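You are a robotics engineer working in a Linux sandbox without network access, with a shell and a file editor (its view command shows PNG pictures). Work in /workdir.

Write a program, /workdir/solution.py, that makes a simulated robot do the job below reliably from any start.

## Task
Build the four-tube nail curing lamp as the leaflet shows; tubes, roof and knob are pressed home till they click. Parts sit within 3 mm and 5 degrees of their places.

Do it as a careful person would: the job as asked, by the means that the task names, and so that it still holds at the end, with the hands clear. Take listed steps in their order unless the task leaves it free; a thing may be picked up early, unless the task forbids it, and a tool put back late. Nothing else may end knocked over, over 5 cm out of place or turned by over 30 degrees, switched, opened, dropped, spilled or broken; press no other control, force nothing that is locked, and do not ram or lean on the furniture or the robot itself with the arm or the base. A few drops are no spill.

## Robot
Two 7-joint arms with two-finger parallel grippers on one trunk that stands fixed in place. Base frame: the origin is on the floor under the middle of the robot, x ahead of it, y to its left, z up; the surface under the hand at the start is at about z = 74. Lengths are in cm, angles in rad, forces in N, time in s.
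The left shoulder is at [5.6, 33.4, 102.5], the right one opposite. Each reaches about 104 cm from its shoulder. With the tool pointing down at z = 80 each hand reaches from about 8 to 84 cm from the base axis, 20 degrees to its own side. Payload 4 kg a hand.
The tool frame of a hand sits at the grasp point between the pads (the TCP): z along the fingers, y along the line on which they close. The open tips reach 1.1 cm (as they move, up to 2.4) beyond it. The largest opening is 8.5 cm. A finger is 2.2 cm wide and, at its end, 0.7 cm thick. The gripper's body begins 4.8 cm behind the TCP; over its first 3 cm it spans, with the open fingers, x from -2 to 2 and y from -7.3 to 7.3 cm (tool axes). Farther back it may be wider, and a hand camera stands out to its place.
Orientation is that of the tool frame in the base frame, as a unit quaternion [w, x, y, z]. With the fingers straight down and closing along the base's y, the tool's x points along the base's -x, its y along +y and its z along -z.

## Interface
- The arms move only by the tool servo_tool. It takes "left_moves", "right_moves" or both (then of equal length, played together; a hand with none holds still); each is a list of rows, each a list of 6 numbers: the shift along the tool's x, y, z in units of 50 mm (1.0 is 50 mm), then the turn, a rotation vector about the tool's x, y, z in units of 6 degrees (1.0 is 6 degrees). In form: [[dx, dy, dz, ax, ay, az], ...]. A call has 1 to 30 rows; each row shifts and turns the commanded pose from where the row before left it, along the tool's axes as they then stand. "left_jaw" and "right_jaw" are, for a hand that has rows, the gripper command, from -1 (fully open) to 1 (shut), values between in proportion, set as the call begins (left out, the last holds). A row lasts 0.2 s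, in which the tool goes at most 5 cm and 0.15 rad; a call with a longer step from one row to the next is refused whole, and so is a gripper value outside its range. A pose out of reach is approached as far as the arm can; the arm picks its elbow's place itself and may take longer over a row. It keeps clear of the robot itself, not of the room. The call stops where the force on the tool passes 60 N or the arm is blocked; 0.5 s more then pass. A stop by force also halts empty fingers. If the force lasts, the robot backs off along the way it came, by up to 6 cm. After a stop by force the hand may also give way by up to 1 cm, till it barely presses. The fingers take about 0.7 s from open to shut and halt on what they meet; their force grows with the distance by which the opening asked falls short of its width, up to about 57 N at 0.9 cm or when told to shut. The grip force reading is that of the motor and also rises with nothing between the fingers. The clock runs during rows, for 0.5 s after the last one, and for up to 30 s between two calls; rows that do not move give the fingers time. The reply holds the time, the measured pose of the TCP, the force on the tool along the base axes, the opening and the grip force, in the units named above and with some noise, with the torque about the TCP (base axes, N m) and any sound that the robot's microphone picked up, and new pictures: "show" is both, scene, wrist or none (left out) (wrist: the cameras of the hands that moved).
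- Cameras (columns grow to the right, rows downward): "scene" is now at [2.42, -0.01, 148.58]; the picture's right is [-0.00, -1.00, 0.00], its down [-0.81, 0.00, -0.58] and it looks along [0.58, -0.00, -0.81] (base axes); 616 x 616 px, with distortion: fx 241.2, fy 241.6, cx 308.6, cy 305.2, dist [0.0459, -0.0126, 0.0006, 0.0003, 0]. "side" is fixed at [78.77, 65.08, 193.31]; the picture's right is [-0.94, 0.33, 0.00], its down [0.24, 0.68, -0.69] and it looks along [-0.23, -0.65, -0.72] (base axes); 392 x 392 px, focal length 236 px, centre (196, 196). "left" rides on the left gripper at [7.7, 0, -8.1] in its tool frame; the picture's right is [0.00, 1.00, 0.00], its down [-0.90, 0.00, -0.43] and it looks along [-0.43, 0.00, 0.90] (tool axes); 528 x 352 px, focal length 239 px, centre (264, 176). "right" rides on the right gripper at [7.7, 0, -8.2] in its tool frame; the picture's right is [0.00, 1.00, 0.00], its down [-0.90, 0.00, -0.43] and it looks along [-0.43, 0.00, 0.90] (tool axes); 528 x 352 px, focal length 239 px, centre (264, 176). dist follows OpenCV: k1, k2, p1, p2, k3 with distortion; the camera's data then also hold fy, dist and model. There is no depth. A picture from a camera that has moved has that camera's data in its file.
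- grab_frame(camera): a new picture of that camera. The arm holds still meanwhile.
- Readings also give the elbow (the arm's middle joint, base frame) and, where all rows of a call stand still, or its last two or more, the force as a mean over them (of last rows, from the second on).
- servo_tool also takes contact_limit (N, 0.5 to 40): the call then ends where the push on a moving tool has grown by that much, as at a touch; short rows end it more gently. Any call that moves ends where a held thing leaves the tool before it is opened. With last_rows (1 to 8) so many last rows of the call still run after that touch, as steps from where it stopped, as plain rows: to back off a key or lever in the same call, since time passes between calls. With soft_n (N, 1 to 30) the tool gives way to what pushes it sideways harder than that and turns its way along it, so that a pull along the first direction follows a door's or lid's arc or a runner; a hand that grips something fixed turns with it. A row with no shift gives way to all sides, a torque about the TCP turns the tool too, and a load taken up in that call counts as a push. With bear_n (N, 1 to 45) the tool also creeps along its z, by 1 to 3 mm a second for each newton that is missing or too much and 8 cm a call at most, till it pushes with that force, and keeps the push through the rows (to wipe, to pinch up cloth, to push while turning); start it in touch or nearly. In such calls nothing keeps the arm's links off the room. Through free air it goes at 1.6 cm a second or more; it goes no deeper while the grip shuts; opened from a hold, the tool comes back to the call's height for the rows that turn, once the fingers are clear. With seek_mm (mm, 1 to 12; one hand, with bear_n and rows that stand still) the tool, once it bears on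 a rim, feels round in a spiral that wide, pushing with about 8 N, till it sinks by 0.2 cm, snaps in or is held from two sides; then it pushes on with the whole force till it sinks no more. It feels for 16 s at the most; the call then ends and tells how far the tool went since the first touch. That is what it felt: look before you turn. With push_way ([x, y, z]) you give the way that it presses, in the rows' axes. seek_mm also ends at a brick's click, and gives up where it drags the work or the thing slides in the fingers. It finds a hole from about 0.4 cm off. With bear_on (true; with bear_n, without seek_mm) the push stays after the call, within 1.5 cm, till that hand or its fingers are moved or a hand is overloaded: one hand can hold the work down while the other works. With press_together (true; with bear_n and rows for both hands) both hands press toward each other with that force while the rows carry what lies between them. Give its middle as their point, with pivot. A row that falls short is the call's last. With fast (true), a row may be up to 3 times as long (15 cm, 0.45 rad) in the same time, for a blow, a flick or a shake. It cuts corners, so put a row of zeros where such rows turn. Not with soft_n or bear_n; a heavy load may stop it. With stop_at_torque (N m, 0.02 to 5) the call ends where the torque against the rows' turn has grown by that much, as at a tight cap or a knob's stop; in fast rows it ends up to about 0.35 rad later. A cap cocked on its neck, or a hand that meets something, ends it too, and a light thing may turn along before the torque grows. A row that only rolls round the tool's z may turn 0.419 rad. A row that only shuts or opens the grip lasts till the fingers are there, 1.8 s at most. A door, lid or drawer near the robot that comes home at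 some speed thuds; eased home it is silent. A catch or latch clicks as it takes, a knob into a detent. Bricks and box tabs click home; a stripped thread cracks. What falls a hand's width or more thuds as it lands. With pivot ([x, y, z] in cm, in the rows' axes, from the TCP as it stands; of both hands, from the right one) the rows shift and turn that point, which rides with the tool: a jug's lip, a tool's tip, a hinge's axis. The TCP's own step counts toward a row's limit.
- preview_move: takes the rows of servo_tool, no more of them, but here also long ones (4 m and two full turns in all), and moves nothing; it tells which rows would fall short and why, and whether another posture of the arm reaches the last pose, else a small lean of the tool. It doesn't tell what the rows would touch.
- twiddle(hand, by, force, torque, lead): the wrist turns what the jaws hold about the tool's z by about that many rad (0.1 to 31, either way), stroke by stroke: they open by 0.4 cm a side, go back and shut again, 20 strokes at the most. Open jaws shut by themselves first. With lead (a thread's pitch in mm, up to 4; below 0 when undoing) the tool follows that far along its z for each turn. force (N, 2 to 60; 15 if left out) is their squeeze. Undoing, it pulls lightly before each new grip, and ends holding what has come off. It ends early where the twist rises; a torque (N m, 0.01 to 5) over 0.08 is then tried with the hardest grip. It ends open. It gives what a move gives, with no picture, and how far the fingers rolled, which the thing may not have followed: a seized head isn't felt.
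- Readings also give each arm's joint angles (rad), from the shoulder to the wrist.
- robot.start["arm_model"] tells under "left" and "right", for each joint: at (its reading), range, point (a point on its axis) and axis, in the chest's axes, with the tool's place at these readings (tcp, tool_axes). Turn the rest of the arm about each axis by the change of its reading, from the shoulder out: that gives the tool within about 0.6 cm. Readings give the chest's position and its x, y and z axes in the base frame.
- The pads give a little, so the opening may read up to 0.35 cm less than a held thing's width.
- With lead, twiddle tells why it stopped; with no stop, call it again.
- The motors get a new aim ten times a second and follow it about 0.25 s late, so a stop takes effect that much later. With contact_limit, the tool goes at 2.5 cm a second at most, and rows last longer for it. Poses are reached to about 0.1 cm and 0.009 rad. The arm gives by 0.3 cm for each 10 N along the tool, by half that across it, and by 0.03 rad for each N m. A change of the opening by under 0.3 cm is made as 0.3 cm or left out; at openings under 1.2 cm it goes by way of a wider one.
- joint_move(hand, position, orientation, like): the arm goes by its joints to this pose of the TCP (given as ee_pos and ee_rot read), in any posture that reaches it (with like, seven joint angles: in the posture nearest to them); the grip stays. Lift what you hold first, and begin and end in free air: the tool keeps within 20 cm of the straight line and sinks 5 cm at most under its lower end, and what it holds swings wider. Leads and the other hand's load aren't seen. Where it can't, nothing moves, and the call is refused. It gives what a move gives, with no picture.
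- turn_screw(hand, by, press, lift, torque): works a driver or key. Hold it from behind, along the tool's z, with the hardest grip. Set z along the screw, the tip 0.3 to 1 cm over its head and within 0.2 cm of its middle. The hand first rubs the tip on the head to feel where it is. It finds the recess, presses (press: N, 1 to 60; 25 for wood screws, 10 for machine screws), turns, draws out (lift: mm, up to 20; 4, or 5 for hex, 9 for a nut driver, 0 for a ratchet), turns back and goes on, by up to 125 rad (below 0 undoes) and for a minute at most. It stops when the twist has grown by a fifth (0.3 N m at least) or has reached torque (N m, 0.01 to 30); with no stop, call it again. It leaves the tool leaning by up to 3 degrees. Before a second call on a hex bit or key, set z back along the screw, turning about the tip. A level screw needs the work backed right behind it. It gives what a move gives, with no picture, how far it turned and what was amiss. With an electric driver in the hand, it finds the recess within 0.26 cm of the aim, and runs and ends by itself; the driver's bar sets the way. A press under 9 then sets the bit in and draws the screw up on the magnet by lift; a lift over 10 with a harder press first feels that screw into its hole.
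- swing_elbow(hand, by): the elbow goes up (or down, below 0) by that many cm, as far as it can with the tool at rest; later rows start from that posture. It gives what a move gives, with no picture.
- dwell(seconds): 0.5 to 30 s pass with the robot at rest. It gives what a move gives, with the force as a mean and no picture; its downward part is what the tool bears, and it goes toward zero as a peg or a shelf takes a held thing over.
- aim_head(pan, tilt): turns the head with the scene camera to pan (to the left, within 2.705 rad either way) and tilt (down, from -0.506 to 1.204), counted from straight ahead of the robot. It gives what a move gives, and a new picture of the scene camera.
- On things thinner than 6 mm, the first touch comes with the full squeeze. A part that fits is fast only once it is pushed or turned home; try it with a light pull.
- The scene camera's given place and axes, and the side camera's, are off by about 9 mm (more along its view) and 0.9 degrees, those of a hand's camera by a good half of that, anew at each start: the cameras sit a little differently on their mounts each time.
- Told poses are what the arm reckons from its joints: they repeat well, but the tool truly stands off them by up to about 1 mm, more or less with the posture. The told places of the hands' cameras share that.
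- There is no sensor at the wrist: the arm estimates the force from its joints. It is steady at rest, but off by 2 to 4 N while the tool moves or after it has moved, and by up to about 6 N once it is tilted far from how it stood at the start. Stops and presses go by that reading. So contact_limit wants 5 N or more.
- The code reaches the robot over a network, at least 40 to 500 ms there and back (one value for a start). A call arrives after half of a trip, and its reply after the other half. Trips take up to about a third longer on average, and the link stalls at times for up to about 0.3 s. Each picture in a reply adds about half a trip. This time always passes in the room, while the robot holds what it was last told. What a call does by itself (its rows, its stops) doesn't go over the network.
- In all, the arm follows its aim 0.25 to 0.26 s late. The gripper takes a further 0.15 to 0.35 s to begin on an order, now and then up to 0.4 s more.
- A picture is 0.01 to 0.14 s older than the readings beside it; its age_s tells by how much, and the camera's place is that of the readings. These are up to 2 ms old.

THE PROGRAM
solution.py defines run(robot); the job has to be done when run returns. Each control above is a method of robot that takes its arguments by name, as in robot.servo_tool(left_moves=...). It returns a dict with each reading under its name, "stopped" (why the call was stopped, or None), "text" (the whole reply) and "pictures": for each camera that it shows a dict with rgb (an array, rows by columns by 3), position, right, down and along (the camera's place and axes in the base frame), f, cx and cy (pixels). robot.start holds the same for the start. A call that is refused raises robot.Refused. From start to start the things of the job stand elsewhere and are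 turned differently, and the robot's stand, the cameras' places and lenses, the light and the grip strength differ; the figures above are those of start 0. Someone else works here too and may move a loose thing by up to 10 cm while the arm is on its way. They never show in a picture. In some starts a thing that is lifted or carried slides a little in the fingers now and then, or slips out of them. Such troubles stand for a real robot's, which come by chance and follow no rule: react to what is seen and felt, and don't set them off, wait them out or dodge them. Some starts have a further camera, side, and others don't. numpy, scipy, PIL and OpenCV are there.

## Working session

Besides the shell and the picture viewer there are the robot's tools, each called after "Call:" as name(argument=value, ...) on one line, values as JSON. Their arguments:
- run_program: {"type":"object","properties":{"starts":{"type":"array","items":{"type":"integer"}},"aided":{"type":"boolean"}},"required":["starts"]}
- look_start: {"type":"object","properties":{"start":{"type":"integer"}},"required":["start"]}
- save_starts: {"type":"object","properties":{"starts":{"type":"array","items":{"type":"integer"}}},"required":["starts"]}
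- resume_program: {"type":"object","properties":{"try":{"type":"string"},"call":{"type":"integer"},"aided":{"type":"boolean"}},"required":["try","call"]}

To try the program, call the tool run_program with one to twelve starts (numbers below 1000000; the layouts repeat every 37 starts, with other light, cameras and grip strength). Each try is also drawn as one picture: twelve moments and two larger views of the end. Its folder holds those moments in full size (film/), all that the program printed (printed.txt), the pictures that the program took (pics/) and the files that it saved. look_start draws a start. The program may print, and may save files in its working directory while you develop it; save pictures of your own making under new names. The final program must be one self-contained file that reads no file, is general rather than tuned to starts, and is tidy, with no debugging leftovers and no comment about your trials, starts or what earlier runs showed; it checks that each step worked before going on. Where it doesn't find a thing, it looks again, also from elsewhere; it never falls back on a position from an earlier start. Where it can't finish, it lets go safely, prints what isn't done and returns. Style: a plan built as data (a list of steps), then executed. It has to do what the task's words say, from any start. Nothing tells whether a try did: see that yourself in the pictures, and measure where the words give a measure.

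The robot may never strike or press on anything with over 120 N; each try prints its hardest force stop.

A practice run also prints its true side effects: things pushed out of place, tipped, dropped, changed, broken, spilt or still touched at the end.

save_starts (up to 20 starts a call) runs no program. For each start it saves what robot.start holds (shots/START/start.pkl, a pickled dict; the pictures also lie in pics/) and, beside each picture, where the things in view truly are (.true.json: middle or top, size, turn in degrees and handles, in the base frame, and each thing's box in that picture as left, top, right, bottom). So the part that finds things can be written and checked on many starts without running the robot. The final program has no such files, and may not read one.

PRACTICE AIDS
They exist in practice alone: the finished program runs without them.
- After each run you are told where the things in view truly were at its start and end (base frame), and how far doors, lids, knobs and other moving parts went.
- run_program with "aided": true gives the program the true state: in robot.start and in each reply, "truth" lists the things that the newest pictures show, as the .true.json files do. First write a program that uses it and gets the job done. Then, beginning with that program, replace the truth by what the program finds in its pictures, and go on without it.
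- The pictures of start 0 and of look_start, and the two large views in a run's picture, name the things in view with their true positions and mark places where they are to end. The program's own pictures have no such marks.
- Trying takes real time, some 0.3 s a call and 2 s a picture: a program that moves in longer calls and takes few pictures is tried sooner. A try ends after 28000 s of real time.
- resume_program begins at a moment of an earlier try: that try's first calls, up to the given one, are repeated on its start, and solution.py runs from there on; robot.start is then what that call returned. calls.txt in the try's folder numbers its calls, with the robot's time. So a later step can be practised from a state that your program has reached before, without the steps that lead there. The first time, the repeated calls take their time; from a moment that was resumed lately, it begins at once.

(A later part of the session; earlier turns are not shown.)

```bash
cd /workdir; cat > survey2.py <<'E'
import pickle,json,glob,sys
import numpy as np
for i in range(int(sys.argv[1]),int(sys.argv[2])):
    s=pickle.load(open(f'shots/{i}/start.pkl','rb'))
    T={}
    for f in glob.glob(f'shots/{i}/pics/*.true.json'):
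        for t in json.load(open(f))['things']:
            T[t['name']]=t
    o=f"{i:2d} {'H' if s.get('head pan, tilt') else ' '}{'S' if 'side' in s['pictures'] else ' '} "
    for n,a in (('tube lamp body','B'),('lamp tube board','TB'),('lamp cover board','CB'),('lamp roof','R'),('mirror pan','P'),('tube lamp leaflet','L')):
        t=T.get(n)
        if t: o+=f"{a} {t['centre'][0]:.0f},{t['centre'][1]:.0f},{t['centre'][2]:.1f} y{t['yaw']:.0f} t{t['tilt']}| "
    print(o)
E
python3 survey2.py 0 37
python3 -c "
import cv2
a=cv2.imread('shots/0/pics/000_scene.png')[170:360,170:440]
cv2.imwrite('pics/a.png',cv2.resize(a,None,fx=4,fy=4,interpolation=cv2.INTER_CUBIC))
"
```

```text
 0 HS B 47,0,79.1 y93 t0| TB 59,31,75.2 y-91 t0| CB 57,-28,74.7 y-88 t0| R 74,-31,75.8 y-1 t2| P 47,-32,76.2 y-25 t3| 
 1  S B 60,7,79.1 y-90 t0| TB 64,36,75.2 y-90 t0| CB 64,-24,74.7 y-91 t0| R 78,-29,75.8 y4 t2| P 51,-22,76.3 y79 t0| 
 2  S B 50,2,79.1 y-90 t0| TB 54,32,75.2 y-90 t0| CB 51,-28,74.7 y-85 t0| R 58,-28,76.2 y-85 t0| P 44,-29,76.3 y-85 t0| 
 3  S B 65,2,79.1 y-90 t0| TB 68,31,75.2 y-88 t0| CB 68,-27,74.7 y-92 t0| R 73,-27,76.2 y89 t0| P 55,-28,76.2 y-82 t10| 
 4  S B 55,-13,79.1 y-90 t0| TB 58,16,75.2 y-90 t0| CB 57,-44,74.7 y-85 t0| R 64,-43,76.2 y-85 t0| P 44,-42,76.1 y-172 t4| 
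 5  S B 55,-8,79.1 y-90 t0| TB 58,22,75.2 y-90 t0| CB 58,-38,74.7 y-93 t0| R 65,-38,76.2 y-93 t0| P 46,-37,76.3 y-178 t0| L 88,-5,87.3 y-90 t0| 
 6 HS B 60,2,79.1 y-90 t0| TB 64,32,75.2 y-90 t0| R 69,-27,76.2 y-90 t0| P 51,-32,76.2 y97 t4| 
 7  S B 51,-12,79.1 y89 t0| TB 54,16,75.2 y-90 t0| CB 53,-42,74.7 y-92 t0| R 60,-43,76.2 y-92 t0| P 40,-44,76.2 y-98 t11| L 81,-16,87.3 y-87 t0| 
 8  S B 60,-8,79.1 y-90 t0| TB 64,22,75.2 y-90 t0| CB 64,-37,74.7 y-92 t0| R 71,-37,76.2 y-92 t0| P 52,-36,76.3 y-123 t0| 
 9  S B 50,-3,79.1 y-90 t0| TB 54,26,75.2 y-90 t0| CB 53,-34,74.7 y-93 t0| R 69,-36,75.8 y-5 t2| P 38,-38,76.0 y89 t10| L 84,-3,87.3 y-99 t0| 
10  S B 60,-8,79.1 y-90 t0| TB 64,22,75.2 y-90 t0| CB 63,-36,74.7 y-92 t0| R 70,-36,76.2 y-92 t0| P 51,-37,76.3 y-115 t0| 
11  S B 55,7,79.1 y-90 t0| TB 58,36,75.2 y-90 t0| CB 56,-24,74.7 y-86 t0| R 64,-23,76.2 y-86 t0| P 49,-24,76.3 y-86 t0| 
12  S B 65,-8,79.1 y-90 t0| TB 69,21,75.2 y-90 t0| CB 66,-36,74.7 y-87 t0| R 73,-36,76.2 y-87 t0| P 53,-36,76.3 y79 t0| 
13  S B 60,-8,79.1 y-90 t0| TB 64,22,75.2 y-90 t0| R 71,-38,76.2 y-92 t0| P 56,-38,76.3 y-92 t0| 
14  S B 49,-8,79.1 y-174 t0| TB 58,21,75.2 y-88 t0| CB 59,-35,74.7 y-89 t0| R 66,-35,76.2 y-89 t0| P 47,-36,76.3 y76 t0| L 89,-4,87.3 y-103 t0| 
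15  S B 50,-3,79.1 y-90 t0| TB 54,26,75.2 y-90 t0| CB 52,-33,74.7 y-92 t0| R 64,-40,75.8 y173 t2| P 41,-32,76.3 y102 t0| L 84,-2,87.3 y-96 t0| 
16  S B 50,7,79.1 y-90 t0| TB 54,36,75.2 y-90 t0| CB 51,-22,74.7 y-84 t0| R 58,-22,76.2 y-84 t0| P 44,-23,76.3 y-84 t0| 
17  S B 50,-3,79.1 y-90 t0| TB 54,26,75.2 y-90 t0| CB 52,-34,74.7 y-86 t0| R 68,-35,75.8 y-171 t2| P 42,-35,76.3 y85 t0| 
18  S B 60,7,79.1 y-90 t0| TB 64,36,75.2 y-90 t0| CB 61,-22,74.7 y-95 t0| R 68,-23,76.2 y-95 t0| P 53,-21,76.3 y-95 t0| 
19  S B 56,6,79.1 y176 t0| TB 64,36,75.2 y-91 t0| R 69,-24,76.2 y-91 t0| P 50,-22,76.3 y-85 t0| 
20 HS B 48,-2,79.1 y85 t0| TB 54,26,75.2 y-90 t0| CB 52,-34,74.7 y-94 t0| R 60,-34,76.2 y-94 t0| P 45,-33,76.3 y-94 t0| L 80,-3,87.3 y-90 t0| 
21  S B 55,2,79.1 y-90 t0| TB 58,32,75.2 y-90 t0| CB 58,-27,74.7 y-84 t0| R 65,-26,76.2 y-84 t0| P 50,-28,76.3 y-84 t0| 
22  S B 50,-8,79.1 y-90 t0| TB 54,22,75.2 y-90 t0| CB 51,-37,74.7 y-87 t0| R 58,-37,76.2 y-87 t0| P 39,-40,76.3 y-124 t0| 
23  S B 65,-8,79.1 y-90 t0| TB 68,22,75.2 y-90 t0| CB 68,-37,74.7 y-87 t0| R 75,-36,76.2 y-87 t0| P 56,-36,76.3 y-163 t0| 
24  S B 65,-8,79.1 y-90 t0| TB 68,22,75.2 y-90 t0| CB 65,-36,74.7 y-91 t0| R 73,-36,76.2 y-91 t0| P 58,-36,76.3 y-91 t0| 
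25  S B 57,-13,79.1 y92 t0| TB 64,16,75.2 y-90 t0| R 69,-44,76.2 y-91 t0| P 51,-39,76.2 y101 t4| 
26  S B 50,-3,79.1 y-90 t0| TB 54,26,75.2 y-90 t0| CB 53,-32,74.7 y-93 t0| R 69,-34,75.8 y0 t2| P 45,-31,76.3 y-93 t0| 
27  S B 55,-1,79.1 y177 t0| TB 58,32,75.2 y-90 t0| CB 58,-28,74.7 y-92 t0| R 65,-28,76.2 y-92 t0| P 47,-30,76.3 y-105 t0| 
28  S B 56,-1,79.1 y-179 t0| TB 64,32,75.2 y-90 t0| CB 63,-27,74.7 y-93 t0| R 70,-28,76.2 y-93 t0| P 51,-26,76.3 y122 t0| 
29  S B 60,-3,79.1 y-90 t0| TB 64,26,75.2 y-90 t0| CB 61,-32,74.7 y-88 t0| R 68,-32,76.2 y-88 t0| P 50,-34,76.3 y77 t0| 
30  S B 50,-13,79.1 y-90 t0| TB 53,16,75.2 y-90 t0| CB 51,-44,74.7 y-86 t0| R 58,-43,76.2 y-86 t0| P 36,-50,76.0 y85 t10| 
31  S B 49,-10,79.1 y86 t0| TB 58,22,75.2 y-90 t0| CB 58,-38,74.7 y-90 t0| R 66,-38,76.2 y-90 t0| P 48,-35,76.3 y87 t0| 
32  S B 60,-8,79.1 y-90 t0| TB 64,22,75.2 y-90 t0| R 70,-38,76.2 y-87 t0| P 56,-39,76.3 y-87 t0| 
33  S B 65,-8,79.1 y-90 t0| TB 68,22,75.2 y-90 t0| R 73,-37,76.2 y-92 t0| P 54,-34,76.3 y105 t0| 
34  S B 55,2,79.1 y-90 t0| TB 59,31,75.2 y-90 t0| R 63,-29,76.2 y-98 t0| P 43,-28,76.3 y-119 t11| 
35  S B 65,-8,79.1 y-90 t0| TB 68,22,75.2 y-90 t0| CB 68,-38,74.7 y-89 t0| R 75,-38,76.2 y-89 t0| P 56,-41,76.3 y-58 t0| 
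36  S B 56,-4,79.1 y177 t0| TB 53,25,75.2 y-85 t0| CB 53,-31,74.7 y-92 t0| R 67,-36,75.8 y-171 t2| P 42,-30,76.3 y92 t0| 
```

View /workdir/pics/a.png

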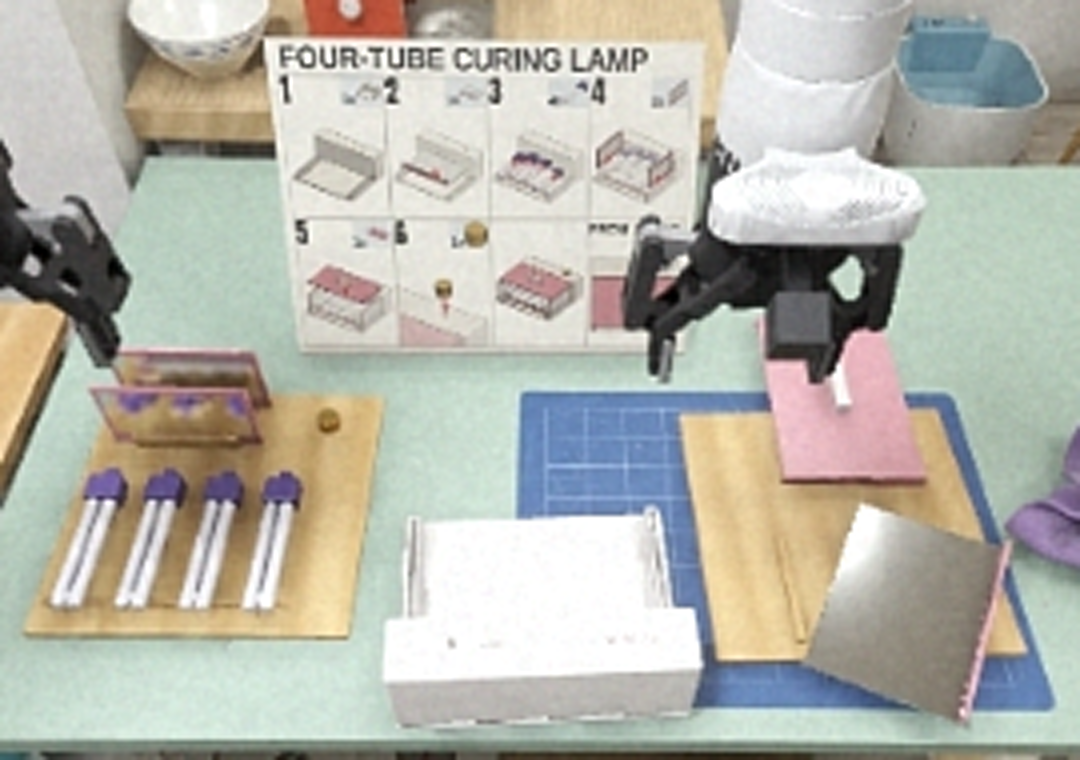

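```bash
mkdir -p /workdir/dev; cd /workdir; cat > dev/explib.py <<'E'
import numpy as np, cv2, time
from scipy.spatial.transform import Rotation as Rot
def quat2R(q): return Rot.from_quat([q[1],q[2],q[3],q[0]]).as_matrix()
def R2quat(R):
    q=Rot.from_matrix(R).as_quat(); return [float(q[3]),float(q[0]),float(q[1]),float(q[2])]
def Rz(a): return Rot.from_euler('z',a,degrees=True).as_matrix()
def Ry(a): return Rot.from_euler('y',a,degrees=True).as_matrix()
def Rx(a): return Rot.from_euler('x',a,degrees=True).as_matrix()
DOWN=np.diag([-1.,1,-1])
CAM=np.array([7.7,0,-8.1])
CAMR=np.array([[0,1,0],[-0.903,0,-0.43],[-0.43,0,0.903]]).T
class Bot:
    def __init__(s,robot):
        s.r=robot; s.last=robot.start
    def pose(s,h): return np.array(s.last[h+'_ee_pos'],float),quat2R(s.last[h+'_ee_rot'])
    def rows(s,p0,R0,p1,R1,step=4.0,astep=0.13):
        rv=Rot.from_matrix(R0.T@R1).as_rotvec()
        n=int(max(1,np.ceil(np.linalg.norm(p1-p0)/step),np.ceil(np.linalg.norm(rv)/astep)))
        out=[];R=R0
        for i in range(n):
            d=R.T@((p1-p0)/n)
            out.append([*(d/5.0),*(rv/n/np.radians(6))]); R=R@Rot.from_rotvec(rv/n).as_matrix()
        return [[float(x) for x in r] for r in out]
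    def go(s,h,p,R=None,jaw=None,step=4.0,show=None,**kw):
        p0,R0=s.pose(h)
        if R is None: R=R0
        rows=s.rows(p0,R0,np.array(p,float),R,step)
        while rows:
            a={h+'_moves':rows[:30]}; rows=rows[30:]
            if jaw is not None: a[h+'_jaw']=jaw
            if show and not rows: a['show']=show
            s.last=s.r.servo_tool(**a,**kw)
            if s.last['stopped']: print('STOP',s.last['stopped']); break
        p1,R1=s.pose(h)
        print(h,'t',s.last['t'],'at',p1,'err',np.round(p1-p,2),round(float(np.degrees(Rot.from_matrix(R1.T@R).magnitude())),2),'F',s.last[h+'_ft_force'],'gap',s.last[h+'_finger_gap'])
        return s.last
    def look(s,h,target,dist,yaw,pitch,jaw=None):
        # camera looks along heading yaw, pitch degrees below the horizontal; picture upside down
        R=Rz(yaw)@Ry(-(64.5-pitch))@DOWN
        along=R@CAMR[:,2]
        cam=np.array(target,float)-dist*along
        return s.go(h,cam-R@CAM,R,jaw=jaw,show='wrist')
E
cat dev/explib.py > solution.py; cat >> solution.py <<'E'
def run(robot):
    b=Bot(robot)
    # start 2: leaflet near x=83, y=0
    r=b.look('right',[80,0,87],36,0,25)
    print(r['text']); print(r.keys())
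    b.go('left',[40,45,110])
    for y in (-12,0,12):
        for z in (92,):
            b.look('right',[83,y+2,z],21,0,25)
    for y in (12,0,-12):
        b.look('right',[80,y+2,83],21,0,35)
    b.look('right',[52,2,79],30,0,64)
    b.look('right',[52,2,79],30,0,40)
    b.look('right',[52,2,79],28,0,90)
    b.look('right',[44,-29,76],24,0,64)
    b.look('right',[58,-28,76],24,0,64)
    b.go('right',[44,-25,105],DOWN)
    b.look('left',[49,34,76],22,0,64)
    b.look('left',[63,34,78],22,0,50)
    b.look('left',[63.5,22.5,76],16,0,64)
E
```

```text
(no output)
```

Call:
run_program(starts=[2], aided=true)

```text
start 2: the program ran to its end; ended at 33 s after 17 calls; force stops 0; side effects: none; picture: runs/004_start2/film.png
truly, at the start (base frame, cm): tube lamp body middle [50.0, 2.0, 79.1], turned -90.0 degrees; mirror pan middle [43.8, -28.9, 76.3], turned -85.0 degrees; mirror side wall middle [61.0, 36.0, 78.6], turned -90.0 degrees; mirror side wall middle [66.0, 36.0, 78.6], turned -90.0 degrees; plug-in lamp tube middle [48.7, 42.0, 75.8], turned -90.0 degrees; plug-in lamp tube middle [48.7, 36.5, 75.8], turned -90.0 degrees; plug-in lamp tube middle [48.7, 31.0, 75.8], turned -90.0 degrees; plug-in lamp tube middle [48.7, 25.5, 75.8], turned -90.0 degrees; lamp roof middle [58.3, -27.8, 76.2], turned -85.0 degrees; timer knob middle [63.5, 22.5, 75.6], turned -90.0 degrees; lamp tube board middle [53.5, 31.5, 75.2], turned -90.0 degrees; lamp cover board middle [51.2, -28.3, 74.7], turned -85.0 degrees
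truly, at the end (base frame, cm): tube lamp body middle [50.0, 2.0, 79.1], turned -90.0 degrees; mirror pan middle [43.8, -28.9, 76.3], turned -85.0 degrees; mirror side wall middle [61.0, 36.0, 78.6], turned -90.0 degrees; mirror side wall middle [66.0, 36.0, 78.6], turned -90.0 degrees; plug-in lamp tube middle [48.7, 42.0, 75.8], turned -90.0 degrees; plug-in lamp tube middle [48.7, 36.5, 75.8], turned -90.0 degrees; plug-in lamp tube middle [48.7, 31.0, 75.8], turned -90.0 degrees; plug-in lamp tube middle [48.7, 25.5, 75.8], turned -90.0 degrees; lamp roof middle [58.3, -27.8, 76.2], turned -85.0 degrees; timer knob middle [63.5, 22.5, 75.6], turned -90.0 degrees; lamp tube board middle [53.5, 31.5, 75.2], turned -90.0 degrees; tube lamp leaflet middle [84.6, 1.8, 87.3], turned -102.0 degrees; lamp cover board middle [51.2, -28.3, 74.7], turned -85.0 degrees; exhaust screen middle [54.0, 29.0, 41.7], turned -90.0 degrees; purple towel middle [53.4, -56.7, 76.2], its own corners [[53.4, -49.2, 74.3], [41.9, -58.8, 74.9], [63.4, -63.3, 74.3], [50.9, -49.5, 79.7]], 29% lying open; fan parts board middle [65.5, 21.0, 38.7], turned -90.0 degrees
.0
left_joint angles: [2.358, -0.792, 1.316, 1.484, 0.789, 1.813, 2.236]
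left_elbow: [27.6, 53.1, 132.49]
right_ee_pos: [58.41, 0.07, 100.83]
right_ee_rot: [0.335, 0.0, 0.942, 0.0]
right_ft_force: [-0.9, 0.3, 1.2]
right_wrist_torque: [-0.08, 0.05, -0.16]
right_finger_gap: 8.53
right_gripper_force: 0.0
right_joint angles: [0.916, 0.471, 0.195, 1.607, 0.63, 0.649, 1.948]
right_elbow: [18.1, -18.1, 139.91]
right joints allow a turn about the tool's z of: [6.283, -1.222]
chest position: [-0.02, 0.01, 102.48]
chest axes: [[1.0, 0.0, 0.0], [0.0, 1.0, 0.0], [0.0, 0.0, 1.0]]
dict_keys(['stopped', 'text', 't', 'left_ee_pos', 'left_ee_rot', 'left_ft_force', 'left_wrist_torque', 'left_finger_gap', 'left_gripper_force', 'left_joint angles', 'left_elbow', 'right_ee_pos', 'right_ee_rot', 'right_ft_force', 'right_wrist_torque', 'right_finger_gap', 'right_gripper_force', 'right_joint angles', 'right_elbow', "right joints allow a turn about the tool's z of", 'chest position', 'chest axes', 'truth', 'pictures'])
left t 3.6 at [ 40.    45.04 109.95] err [ 0.    0.04 -0.05] 0.26 F [1.2, -0.3, 1.4] gap 8.53
right t 6.0 at [75.05 -9.84 99.64] err [-0.01  0.16  0.1 ] 0.15 F [-0.6, 0.6, 1.8] gap 8.53
right t 8.1 at [75.09  1.81 99.49] err [ 0.03 -0.19 -0.05] 0.41 F [-0.7, 1.4, 0.2] gap 8.53
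right t 9.7 at [75.09 14.01 99.56] err [0.03 0.01 0.02] 0.25 F [-0.8, -0.4, 0.9] gap 8.53
right t 11.6 at [73.41 14.09 91.71] err [-0.08  0.09 -0.09] 0.26 F [-0.2, 0.4, -0.1] gap 8.53
right t 13.1 at [73.43  2.03 91.8 ] err [-0.06  0.03  0.  ] 0.23 F [-1.6, 0.8, 1.2] gap 8.53
right t 14.7 at [ 73.61 -10.    91.9 ] err [0.12 0.   0.1 ] 0.19 F [-0.5, 0.1, 0.8] gap 8.53
right t 17.0 at [46.63  1.87 97.99] err [-0.   -0.13  0.05] 0.12 F [0.7, 0.0, 0.8] gap 8.53
right t 18.6 at [39.34  1.93 94.13] err [-0.05 -0.07  0.01] 0.1 F [-0.2, 0.3, 1.6] gap 8.53
right t 21.2 at [54.24  2.11 96.07] err [-1.24  0.11 -0.31] 3.35 F [-2.3, -0.8, 0.5] gap 8.53
right t 24.3 at [ 41.31 -29.06  89.53] err [ 0.05 -0.06 -0.02] 0.25 F [0.2, 0.7, 1.1] gap 8.53
right t 25.8 at [ 55.29 -28.03  89.45] err [ 0.03 -0.03 -0.1 ] 0.19 F [-1.5, -0.2, 0.2] gap 8.53
right t 27.7 at [ 43.95 -24.84 105.04] err [-0.05  0.16  0.04] 0.54 F [-1.0, 1.0, 0.1] gap 8.53
left t 29.7 at [47.11 33.94 87.7 ] err [-0.03 -0.06 -0.05] 0.51 F [-1.5, 0.5, 1.4] gap 8.53
left t 31.0 at [58.37 33.98 89.07] err [ 0.02 -0.02  0.12] 0.16 F [-1.5, -1.2, 1.3] gap 8.53
left t 32.5 at [64.24 22.43 82.38] err [-0.02 -0.07  0.03] 0.51 F [0.8, 0.4, 0.4] gap 8.53
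```

```bash
cd /workdir; ls runs/004_start2 runs/004_start2/*/; cat runs/004_start2/calls.txt | cut -c1-200; cat > dev/mont.py <<'E'
import cv2,sys,numpy as np
# mont.py out scale cols files...
out,sc,cols=sys.argv[1],float(sys.argv[2]),int(sys.argv[3])
ims=[]
for f in sys.argv[4:]:
    rot=f.endswith('@'); f=f.rstrip('@')
    a=cv2.imread(f)
    if rot: a=a[::-1,::-1].copy()
    a=cv2.resize(a,None,fx=sc,fy=sc,interpolation=cv2.INTER_CUBIC if sc>1 else cv2.INTER_AREA)
    cv2.putText(a,f.split('/')[-1][:-4] if 'shots' not in f else f.split('/')[1],(3,14),0,0.5,(0,0,255),1)
    ims.append(a)
H=max(a.shape[0] for a in ims);W=max(a.shape[1] for a in ims)
rows=(len(ims)+cols-1)//cols
M=np.zeros((rows*H,cols*W,3),np.uint8)
for i,a in enumerate(ims): M[i//cols*H:i//cols*H+a.shape[0],i%cols*W:i%cols*W+a.shape[1]]=a
cv2.imwrite(out,M)
E
```

```text
runs/004_start2:
calls.txt
film
film.png
pics
printed.txt
solution.py

runs/004_start2/film/:
00_0s.png
01_6s.png
02_6s.png
03_12s.png
04_12s.png
05_17s.png
06_17s.png
07_24s.png
08_24s.png
09_30s.png
10_30s.png
11_33s.png

runs/004_start2/pics/:
000_left.json
000_left.png
000_right.json
000_right.png
000_scene.json
000_scene.png
000_side.json
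000_side.png
001_right.json
001_right.png
003_right.json
003_right.png
005_right.json
005_right.png
006_right.json
006_right.png
007_right.json
007_right.png
009_right.json
009_right.png
010_right.json
010_right.png
011_right.json
011_right.png
013_right.json
013_right.png
014_right.json
014_right.png
015_right.json
015_right.png
017_right.json
017_right.png
019_left.json
019_left.png
021_left.json
021_left.png
022_left.json
022_left.png
1 1.8 s servo_tool
2 3.6 s servo_tool
3 6.0 s servo_tool
4 8.1 s servo_tool
5 9.7 s servo_tool
6 11.6 s servo_tool
7 13.1 s servo_tool
8 14.7 s servo_tool
9 17.0 s servo_tool
10 18.6 s servo_tool
11 21.2 s servo_tool
12 24.3 s servo_tool
13 25.8 s servo_tool
14 27.7 s servo_tool
15 29.7 s servo_tool
16 31.0 s servo_tool
17 32.5 s servo_tool
```

```bash
cd /workdir; P=runs/004_start2/pics; python3 dev/mont.py pics/a.png 2.5 1 $P/001_right.png@;  python3 dev/mont.py pics/b.png 1.5 2 $P/006_right.png@ $P/005_right.png@ $P/003_right.png@ $P/007_right.png@ $P/009_right.png@ $P/010_right.png@
```

```text
(no output)
```

View /workdir/pics/a.png

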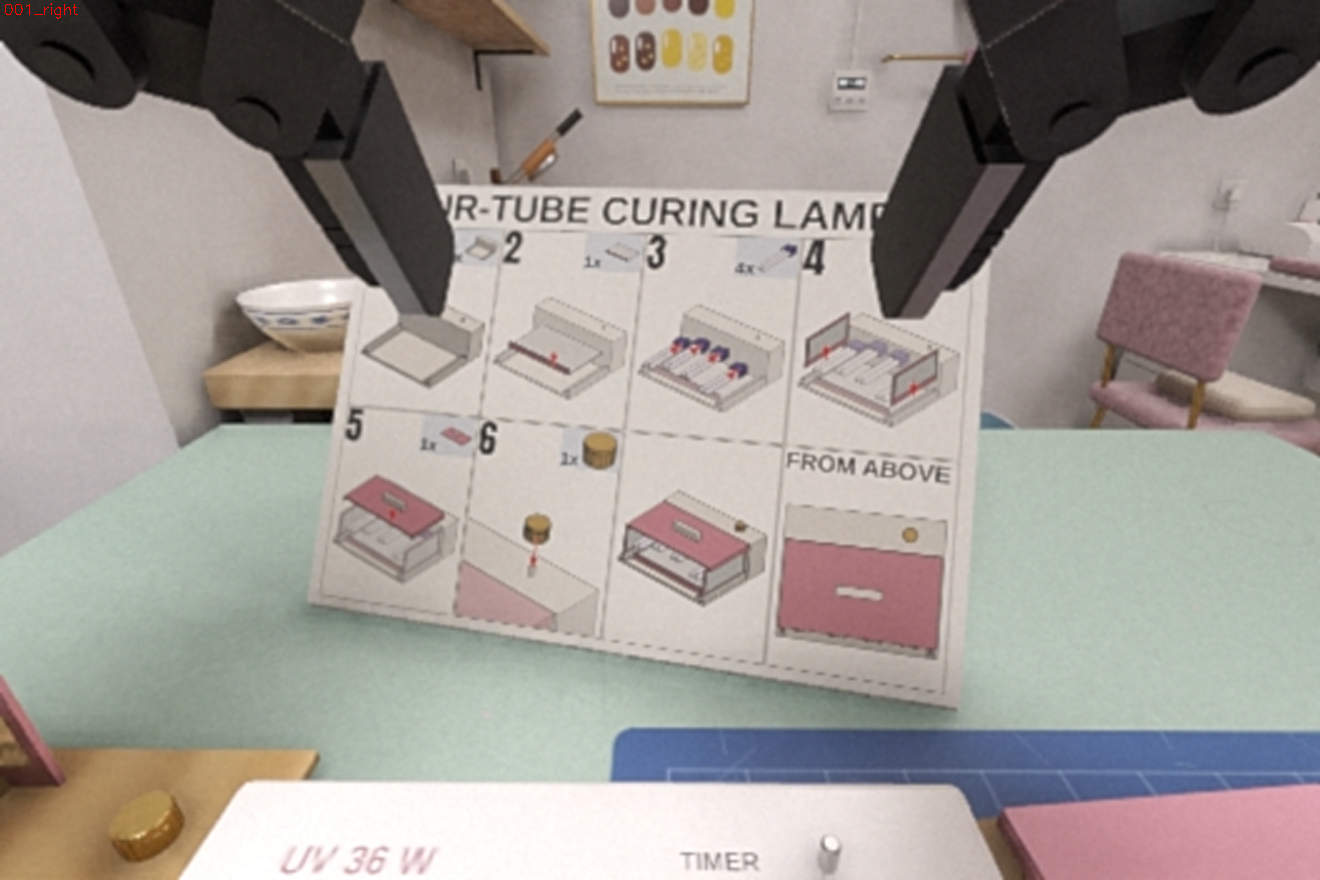

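View /workdir/pics/b.png

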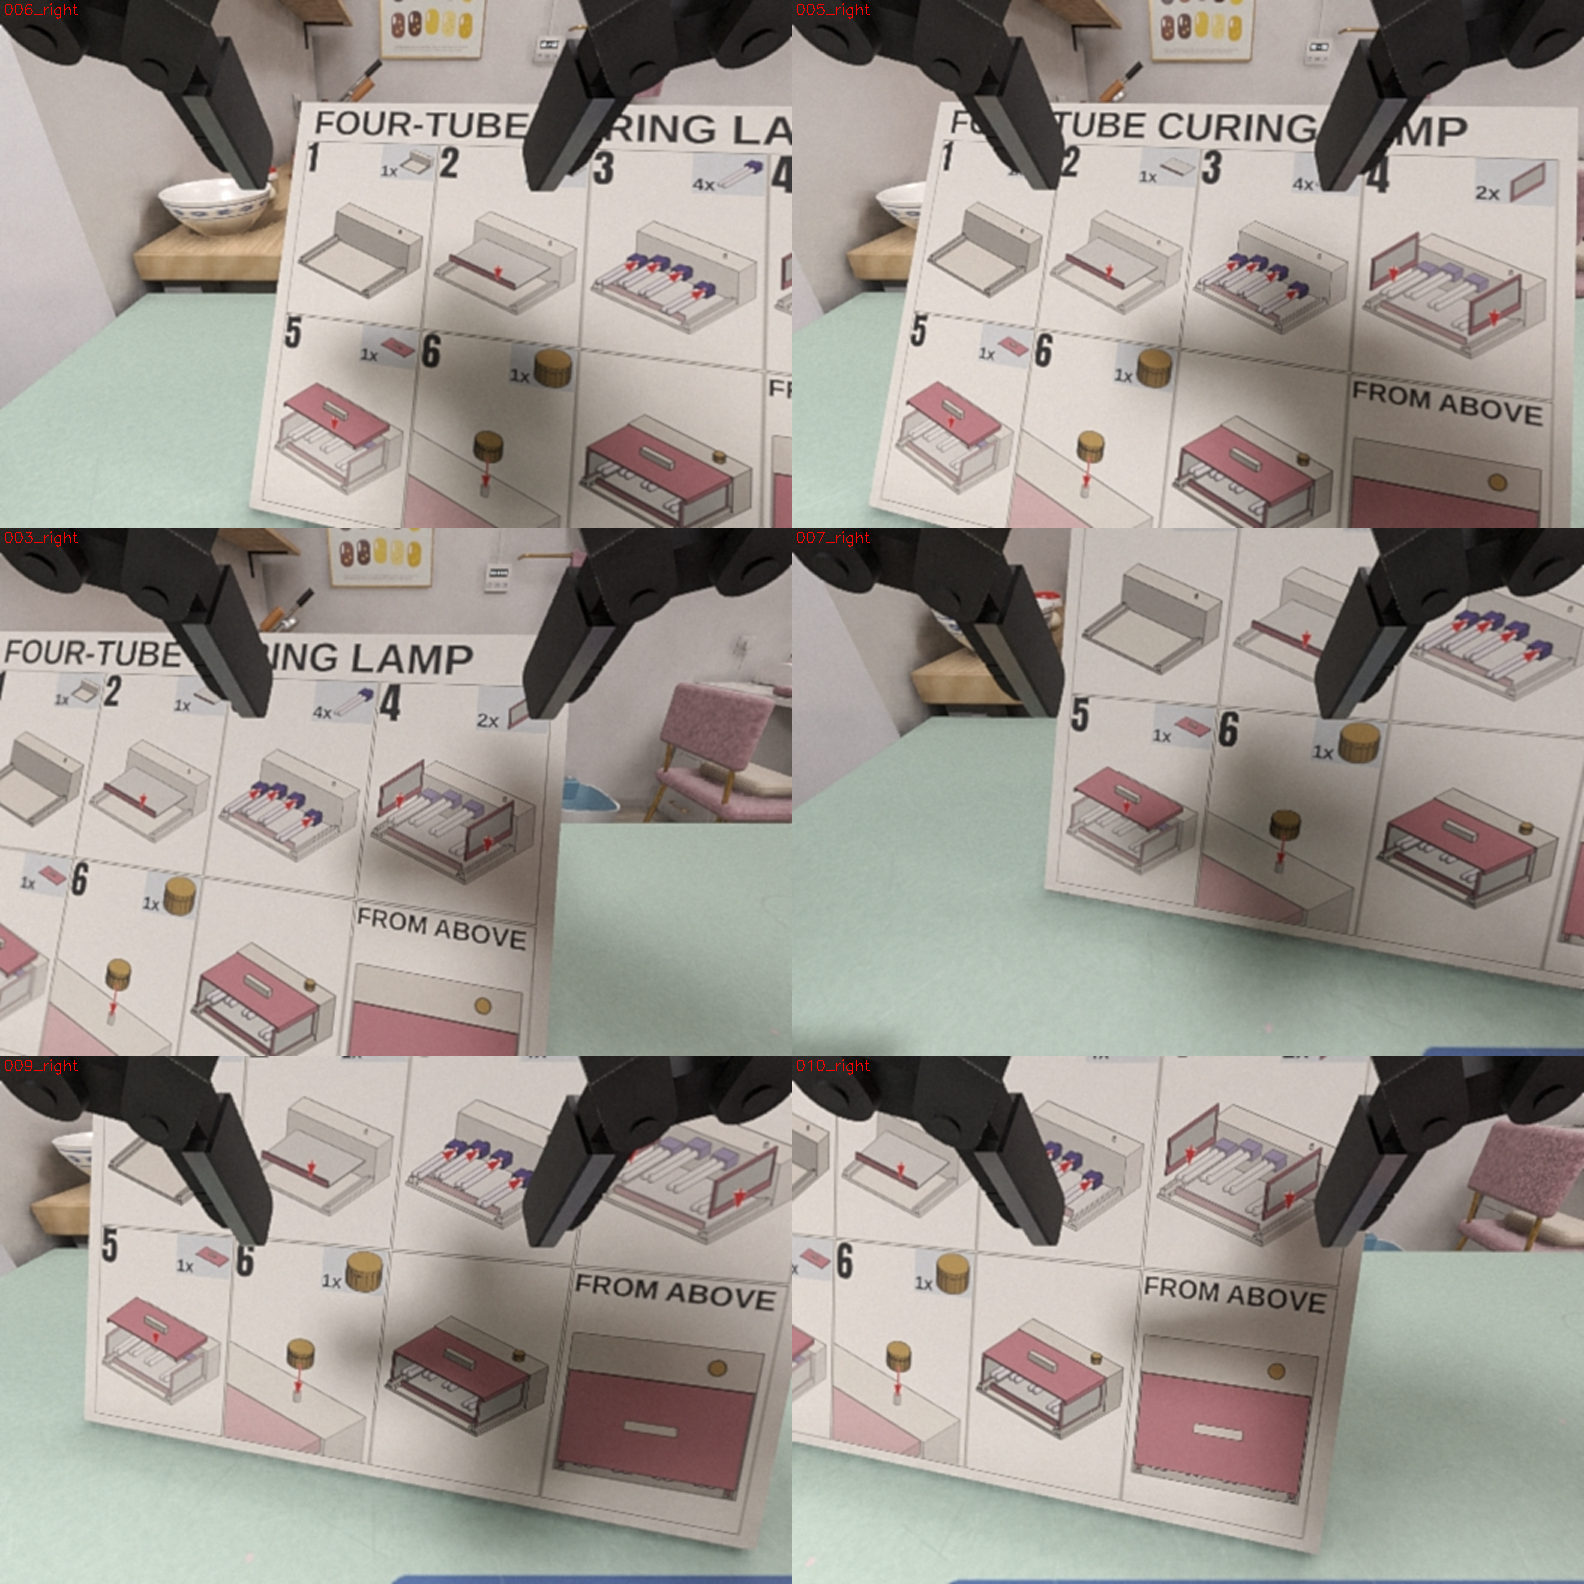

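```bash
cd /workdir; P=runs/004_start2/pics; python3 dev/mont.py pics/a.png 1.5 2 $P/011_right.png@ $P/013_right.png@ $P/014_right.png@ $P/015_right.png@ $P/017_right.png@ $P/019_left.png@ $P/021_left.png@ $P/022_left.png@
```

```text
(no output)
```

View /workdir/pics/a.png

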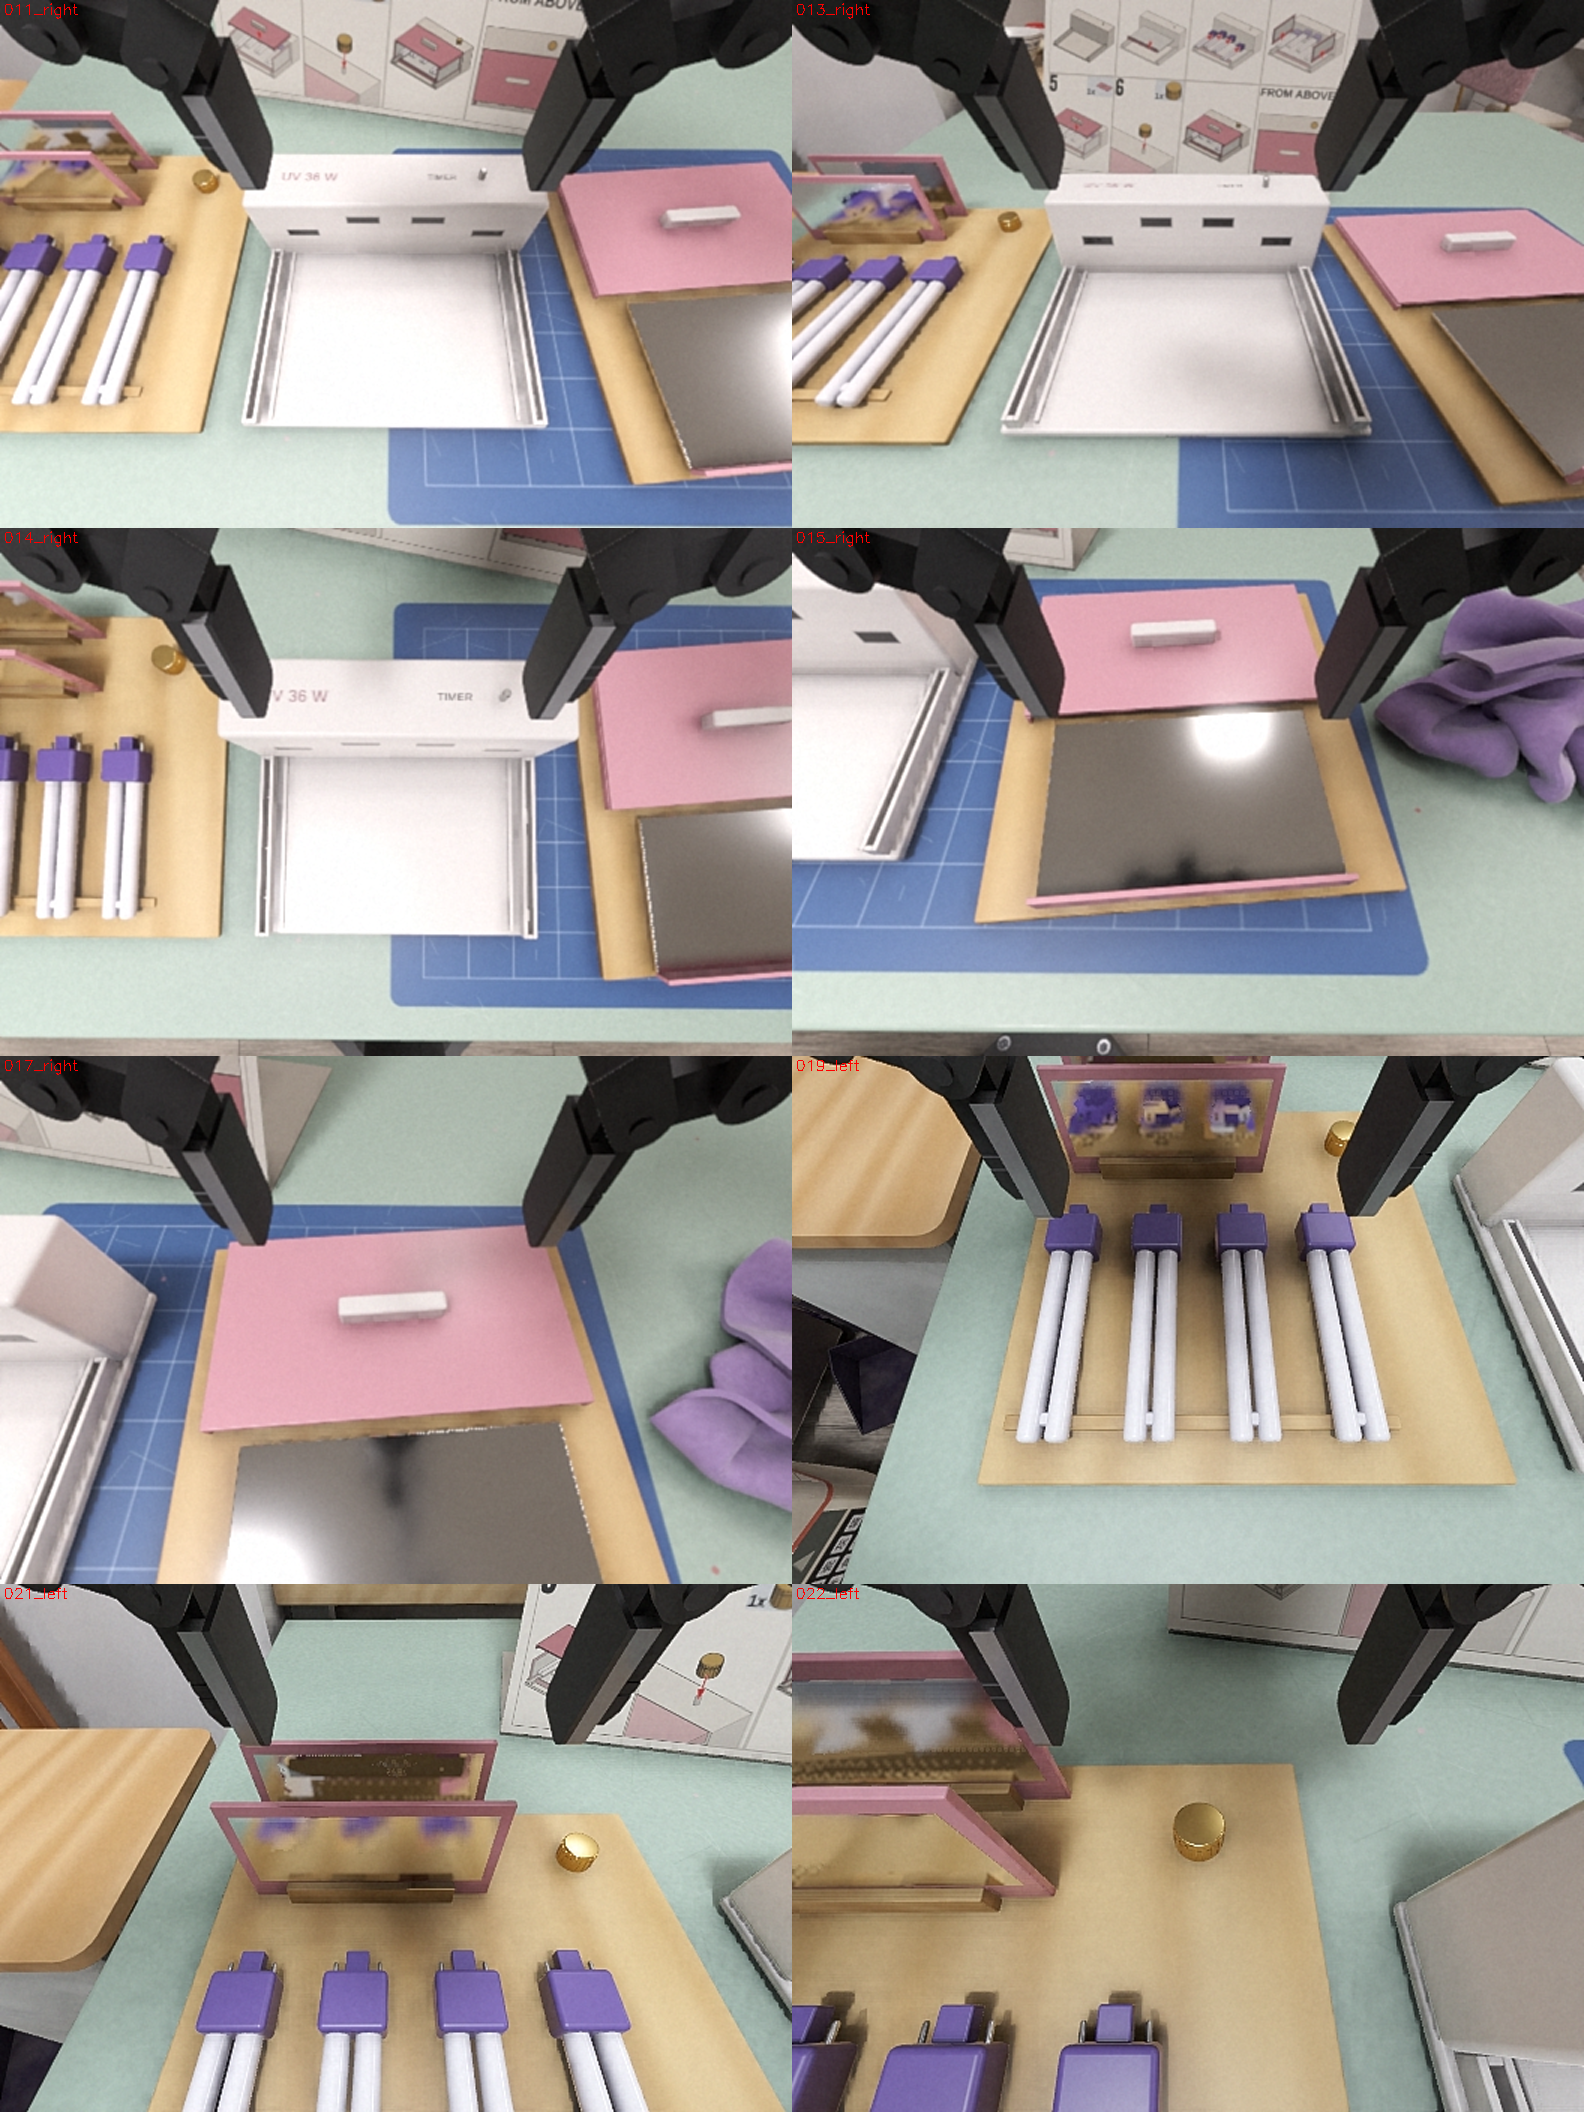

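```bash
cd /workdir; cat dev/explib.py > solution.py; cat >> solution.py <<'E'
def run(robot):
    b=Bot(robot)
    b.go('left',[40,50,110])
    B=np.array([52,2,78])
    for yaw,pitch,d in ((0,64,32),(40,64,32),(80,60,32),(-40,64,32),(-80,60,32),(-130,55,32),(-170,55,32),(-90,35,32),(-45,35,30),(0,35,30),(45,35,30),(0,90,30)):
        b.look('right',B,d,yaw,pitch)
    for y in (-5,2,9):
        b.look('right',[54,y,79],17,0,38)
    b.look('right',[44,12.5,76],16,0,45)
    b.look('right',[44,-8.5,76],16,0,45)
    b.look('right',[44,-8.5,76],17,-50,45)
    b.look('right',[50,-8.5,76],19,-70,55)
    b.look('right',[44,-8.5,76],16,0,85)
    b.go('right',[48,-6,95])
    b.look('right',[57,-5,84],16,0,45)
    b.look('right',[57,-5,84],16,-60,40)
    b.go('right',[48,-25,95],DOWN)
    b.look('right',[44,-29,76],24,-40,50)
    b.look('right',[44,-29,76],24,40,50)
    b.look('right',[38,-29,76],18,0,40)
    b.look('right',[58,-28,76],24,0,35)
    b.look('right',[58,-28,76],24,-60,35)
    b.look('right',[56,-38,76],20,60,35)
    b.go('right',[40,-35,105],DOWN)
    b.look('left',[55,32,76],30,0,64)
    b.look('left',[55,32,76],30,-45,55)
    b.look('left',[55,32,76],30,45,55)
    b.look('left',[55,32,76],30,90,55)
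    b.look('left',[55,26,76],16,60,45)
    b.look('left',[53,28,76],16,0,85)
    b.go('left',[50,32,95])
    b.look('left',[61,36,79],20,0,35)
    b.look('left',[63,30,79],20,45,40)
    b.go('left',[45,35,105],DOWN,jaw=0,show='wrist')
    b.go('left',[45,35,106],DOWN,jaw=1,show='wrist')
    b.go('left',[45,35,105],DOWN,jaw=1,show='wrist')
E
```

```text
(no output)
```

Call:
run_program(starts=[2], aided=true)

```text
start 2: the program ran to its end; ended at 102 s after 44 calls; force stops 0; side effects: none; picture: runs/005_start2/film.png
truly, at the start (base frame, cm): tube lamp body middle [50.0, 2.0, 79.1], turned -90.0 degrees; mirror pan middle [43.8, -28.9, 76.3], turned -85.0 degrees; mirror side wall middle [61.0, 36.0, 78.6], turned -90.0 degrees; mirror side wall middle [66.0, 36.0, 78.6], turned -90.0 degrees; plug-in lamp tube middle [48.7, 42.0, 75.8], turned -90.0 degrees; plug-in lamp tube middle [48.7, 36.5, 75.8], turned -90.0 degrees; plug-in lamp tube middle [48.7, 31.0, 75.8], turned -90.0 degrees; plug-in lamp tube middle [48.7, 25.5, 75.8], turned -90.0 degrees; lamp roof middle [58.3, -27.8, 76.2], turned -85.0 degrees; timer knob middle [63.5, 22.5, 75.6], turned -90.0 degrees; lamp tube board middle [53.5, 31.5, 75.2], turned -90.0 degrees; lamp cover board middle [51.2, -28.3, 74.7], turned -85.0 degrees
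truly, at the end (base frame, cm): tube lamp body middle [50.0, 2.0, 79.1], turned -90.0 degrees; mirror pan middle [43.8, -28.9, 76.3], turned -85.0 degrees; mirror side wall middle [61.0, 36.0, 78.6], turned -90.0 degrees; mirror side wall middle [66.0, 36.0, 78.6], turned -90.0 degrees; plug-in lamp tube middle [48.7, 42.0, 75.8], turned -90.0 degrees; plug-in lamp tube middle [48.7, 36.5, 75.8], turned -90.0 degrees; plug-in lamp tube middle [48.7, 31.0, 75.8], turned -90.0 degrees; plug-in lamp tube middle [48.7, 25.5, 75.8], turned -90.0 degrees; lamp roof middle [58.3, -27.8, 76.2], turned -85.0 degrees; timer knob middle [63.5, 22.5, 75.6], turned -90.0 degrees; lamp tube board middle [53.5, 31.5, 75.2], turned -90.0 degrees; lamp cover board middle [51.2, -28.3, 74.7], turned -85.0 degrees; purple towel middle [53.4, -56.7, 76.2], its own corners [[53.4, -49.2, 74.3], [41.9, -58.8, 74.9], [63.4, -63.3, 74.3], [50.9, -49.5, 79.7]], 29% lying open
.4  82.07] err [-0.02  0.1  -0.19] 0.37 F [-1.2, 0.3, -0.7] gap 8.53
right t 43.3 at [42.63 -6.97 83.05] err [-0.05 -0.04  0.08] 0.36 F [-0.6, 0.3, 0.4] gap 8.53
right t 44.6 at [49.42 -6.68 84.9 ] err [ 0.09 -0.02  0.04] 0.41 F [-0.9, -0.8, -0.2] gap 8.53
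right t 47.5 at [47.03 -8.49 81.56] err [ 0.04  0.01 -0.1 ] 0.48 F [-0.6, -0.6, 1.0] gap 8.53
right t 49.8 at [48.01 -6.   94.95] err [ 0.01  0.   -0.05] 0.11 F [0.0, -1.0, -0.1] gap 8.53
right t 52.4 at [55.61 -5.02 90.27] err [-0.04 -0.02  0.01] 0.27 F [-0.7, 1.1, 0.0] gap 8.53
right t 54.9 at [56.02 -3.31 90.17] err [-0.04  0.06  0.05] 0.81 F [-1.0, -0.3, -0.2] gap 8.53
right t 57.5 at [ 47.94 -25.03  94.92] err [-0.06 -0.03 -0.08] 0.62 F [-0.1, -0.7, 0.5] gap 8.53
right t 59.3 at [ 39.44 -25.24  88.4 ] err [-0.01 -0.05 -0.08] 0.28 F [-0.6, -0.8, 0.0] gap 8.53
right t 62.2 at [ 39.53 -32.77  88.48] err [ 0.08  0.04 -0.  ] 0.4 F [-0.4, 0.2, 0.0] gap 8.53
right t 64.1 at [ 36.58 -30.57  85.54] err [ 2.   -1.57  2.14] 16.85 F [-0.7, 0.6, -0.6] gap 8.53
right t 65.6 at [ 49.12 -27.95  86.53] err [0.08 0.05 0.01] 0.24 F [-1.7, 0.7, 0.1] gap 8.53
right t 68.1 at [ 53.38 -20.22  86.44] err [-0.14  0.02 -0.08] 0.24 F [0.5, -1.1, 0.2] gap 8.53
right t 72.8 at [ 53.27 -43.07  84.33] err [ 0.11 -0.14  0.1 ] 0.46 F [-0.5, 0.8, 1.4] gap 8.53
right t 75.6 at [ 40.07 -34.93 105.02] err [0.07 0.07 0.02] 0.26 F [-0.3, 0.5, -0.6] gap 8.53
left t 78.4 at [49.64 32.15 94.97] err [0.01 0.15 0.03] 0.3 F [0.1, 0.0, 1.5] gap 8.53
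left t 81.3 at [49.12 37.67 93.86] err [-0.04 -0.17 -0.01] 0.12 F [-0.2, 1.0, 1.1] gap 8.53
left t 84.5 at [49.16 26.22 93.96] err [0.   0.06 0.09] 0.23 F [-1.4, 0.8, -0.3] gap 8.53
left t 86.8 at [54.96 23.65 93.73] err [-0.04 -0.09 -0.14] 0.34 F [-1.3, -0.5, -0.8] gap 8.53
left t 88.4 at [54.38 24.89 82.31] err [0.05 0.06 0.05] 0.28 F [-0.1, 1.6, 3.9] gap 8.53
left t 91.3 at [55.93 28.02 81.64] err [-0.06  0.02 -0.02] 0.54 F [0.0, 3.0, -1.0] gap 8.53
left t 92.9 at [49.96 31.94 95.05] err [-0.04 -0.06  0.05] 0.37 F [-0.4, 1.4, -0.8] gap 8.53
left t 95.0 at [55.33 35.98 87.17] err [ 0.02 -0.02 -0.06] 0.31 F [0.3, -1.9, 4.7] gap 8.53
left t 97.1 at [59.52 26.59 87.67] err [ 0.02  0.09 -0.02] 0.2 F [-0.7, -0.3, 2.1] gap 8.53
left t 99.2 at [ 44.95  34.88 105.06] err [-0.05 -0.12  0.06] 0.2 F [0.9, 0.5, 0.7] gap 4.25
left t 100.6 at [ 44.98  34.96 105.95] err [-0.02 -0.04 -0.05] 0.11 F [0.5, 1.6, 0.1] gap 0.0
left t 101.5 at [ 45.05  35.04 104.95] err [ 0.05  0.04 -0.05] 0.0 F [1.0, 0.9, 2.9] gap 0.0
```

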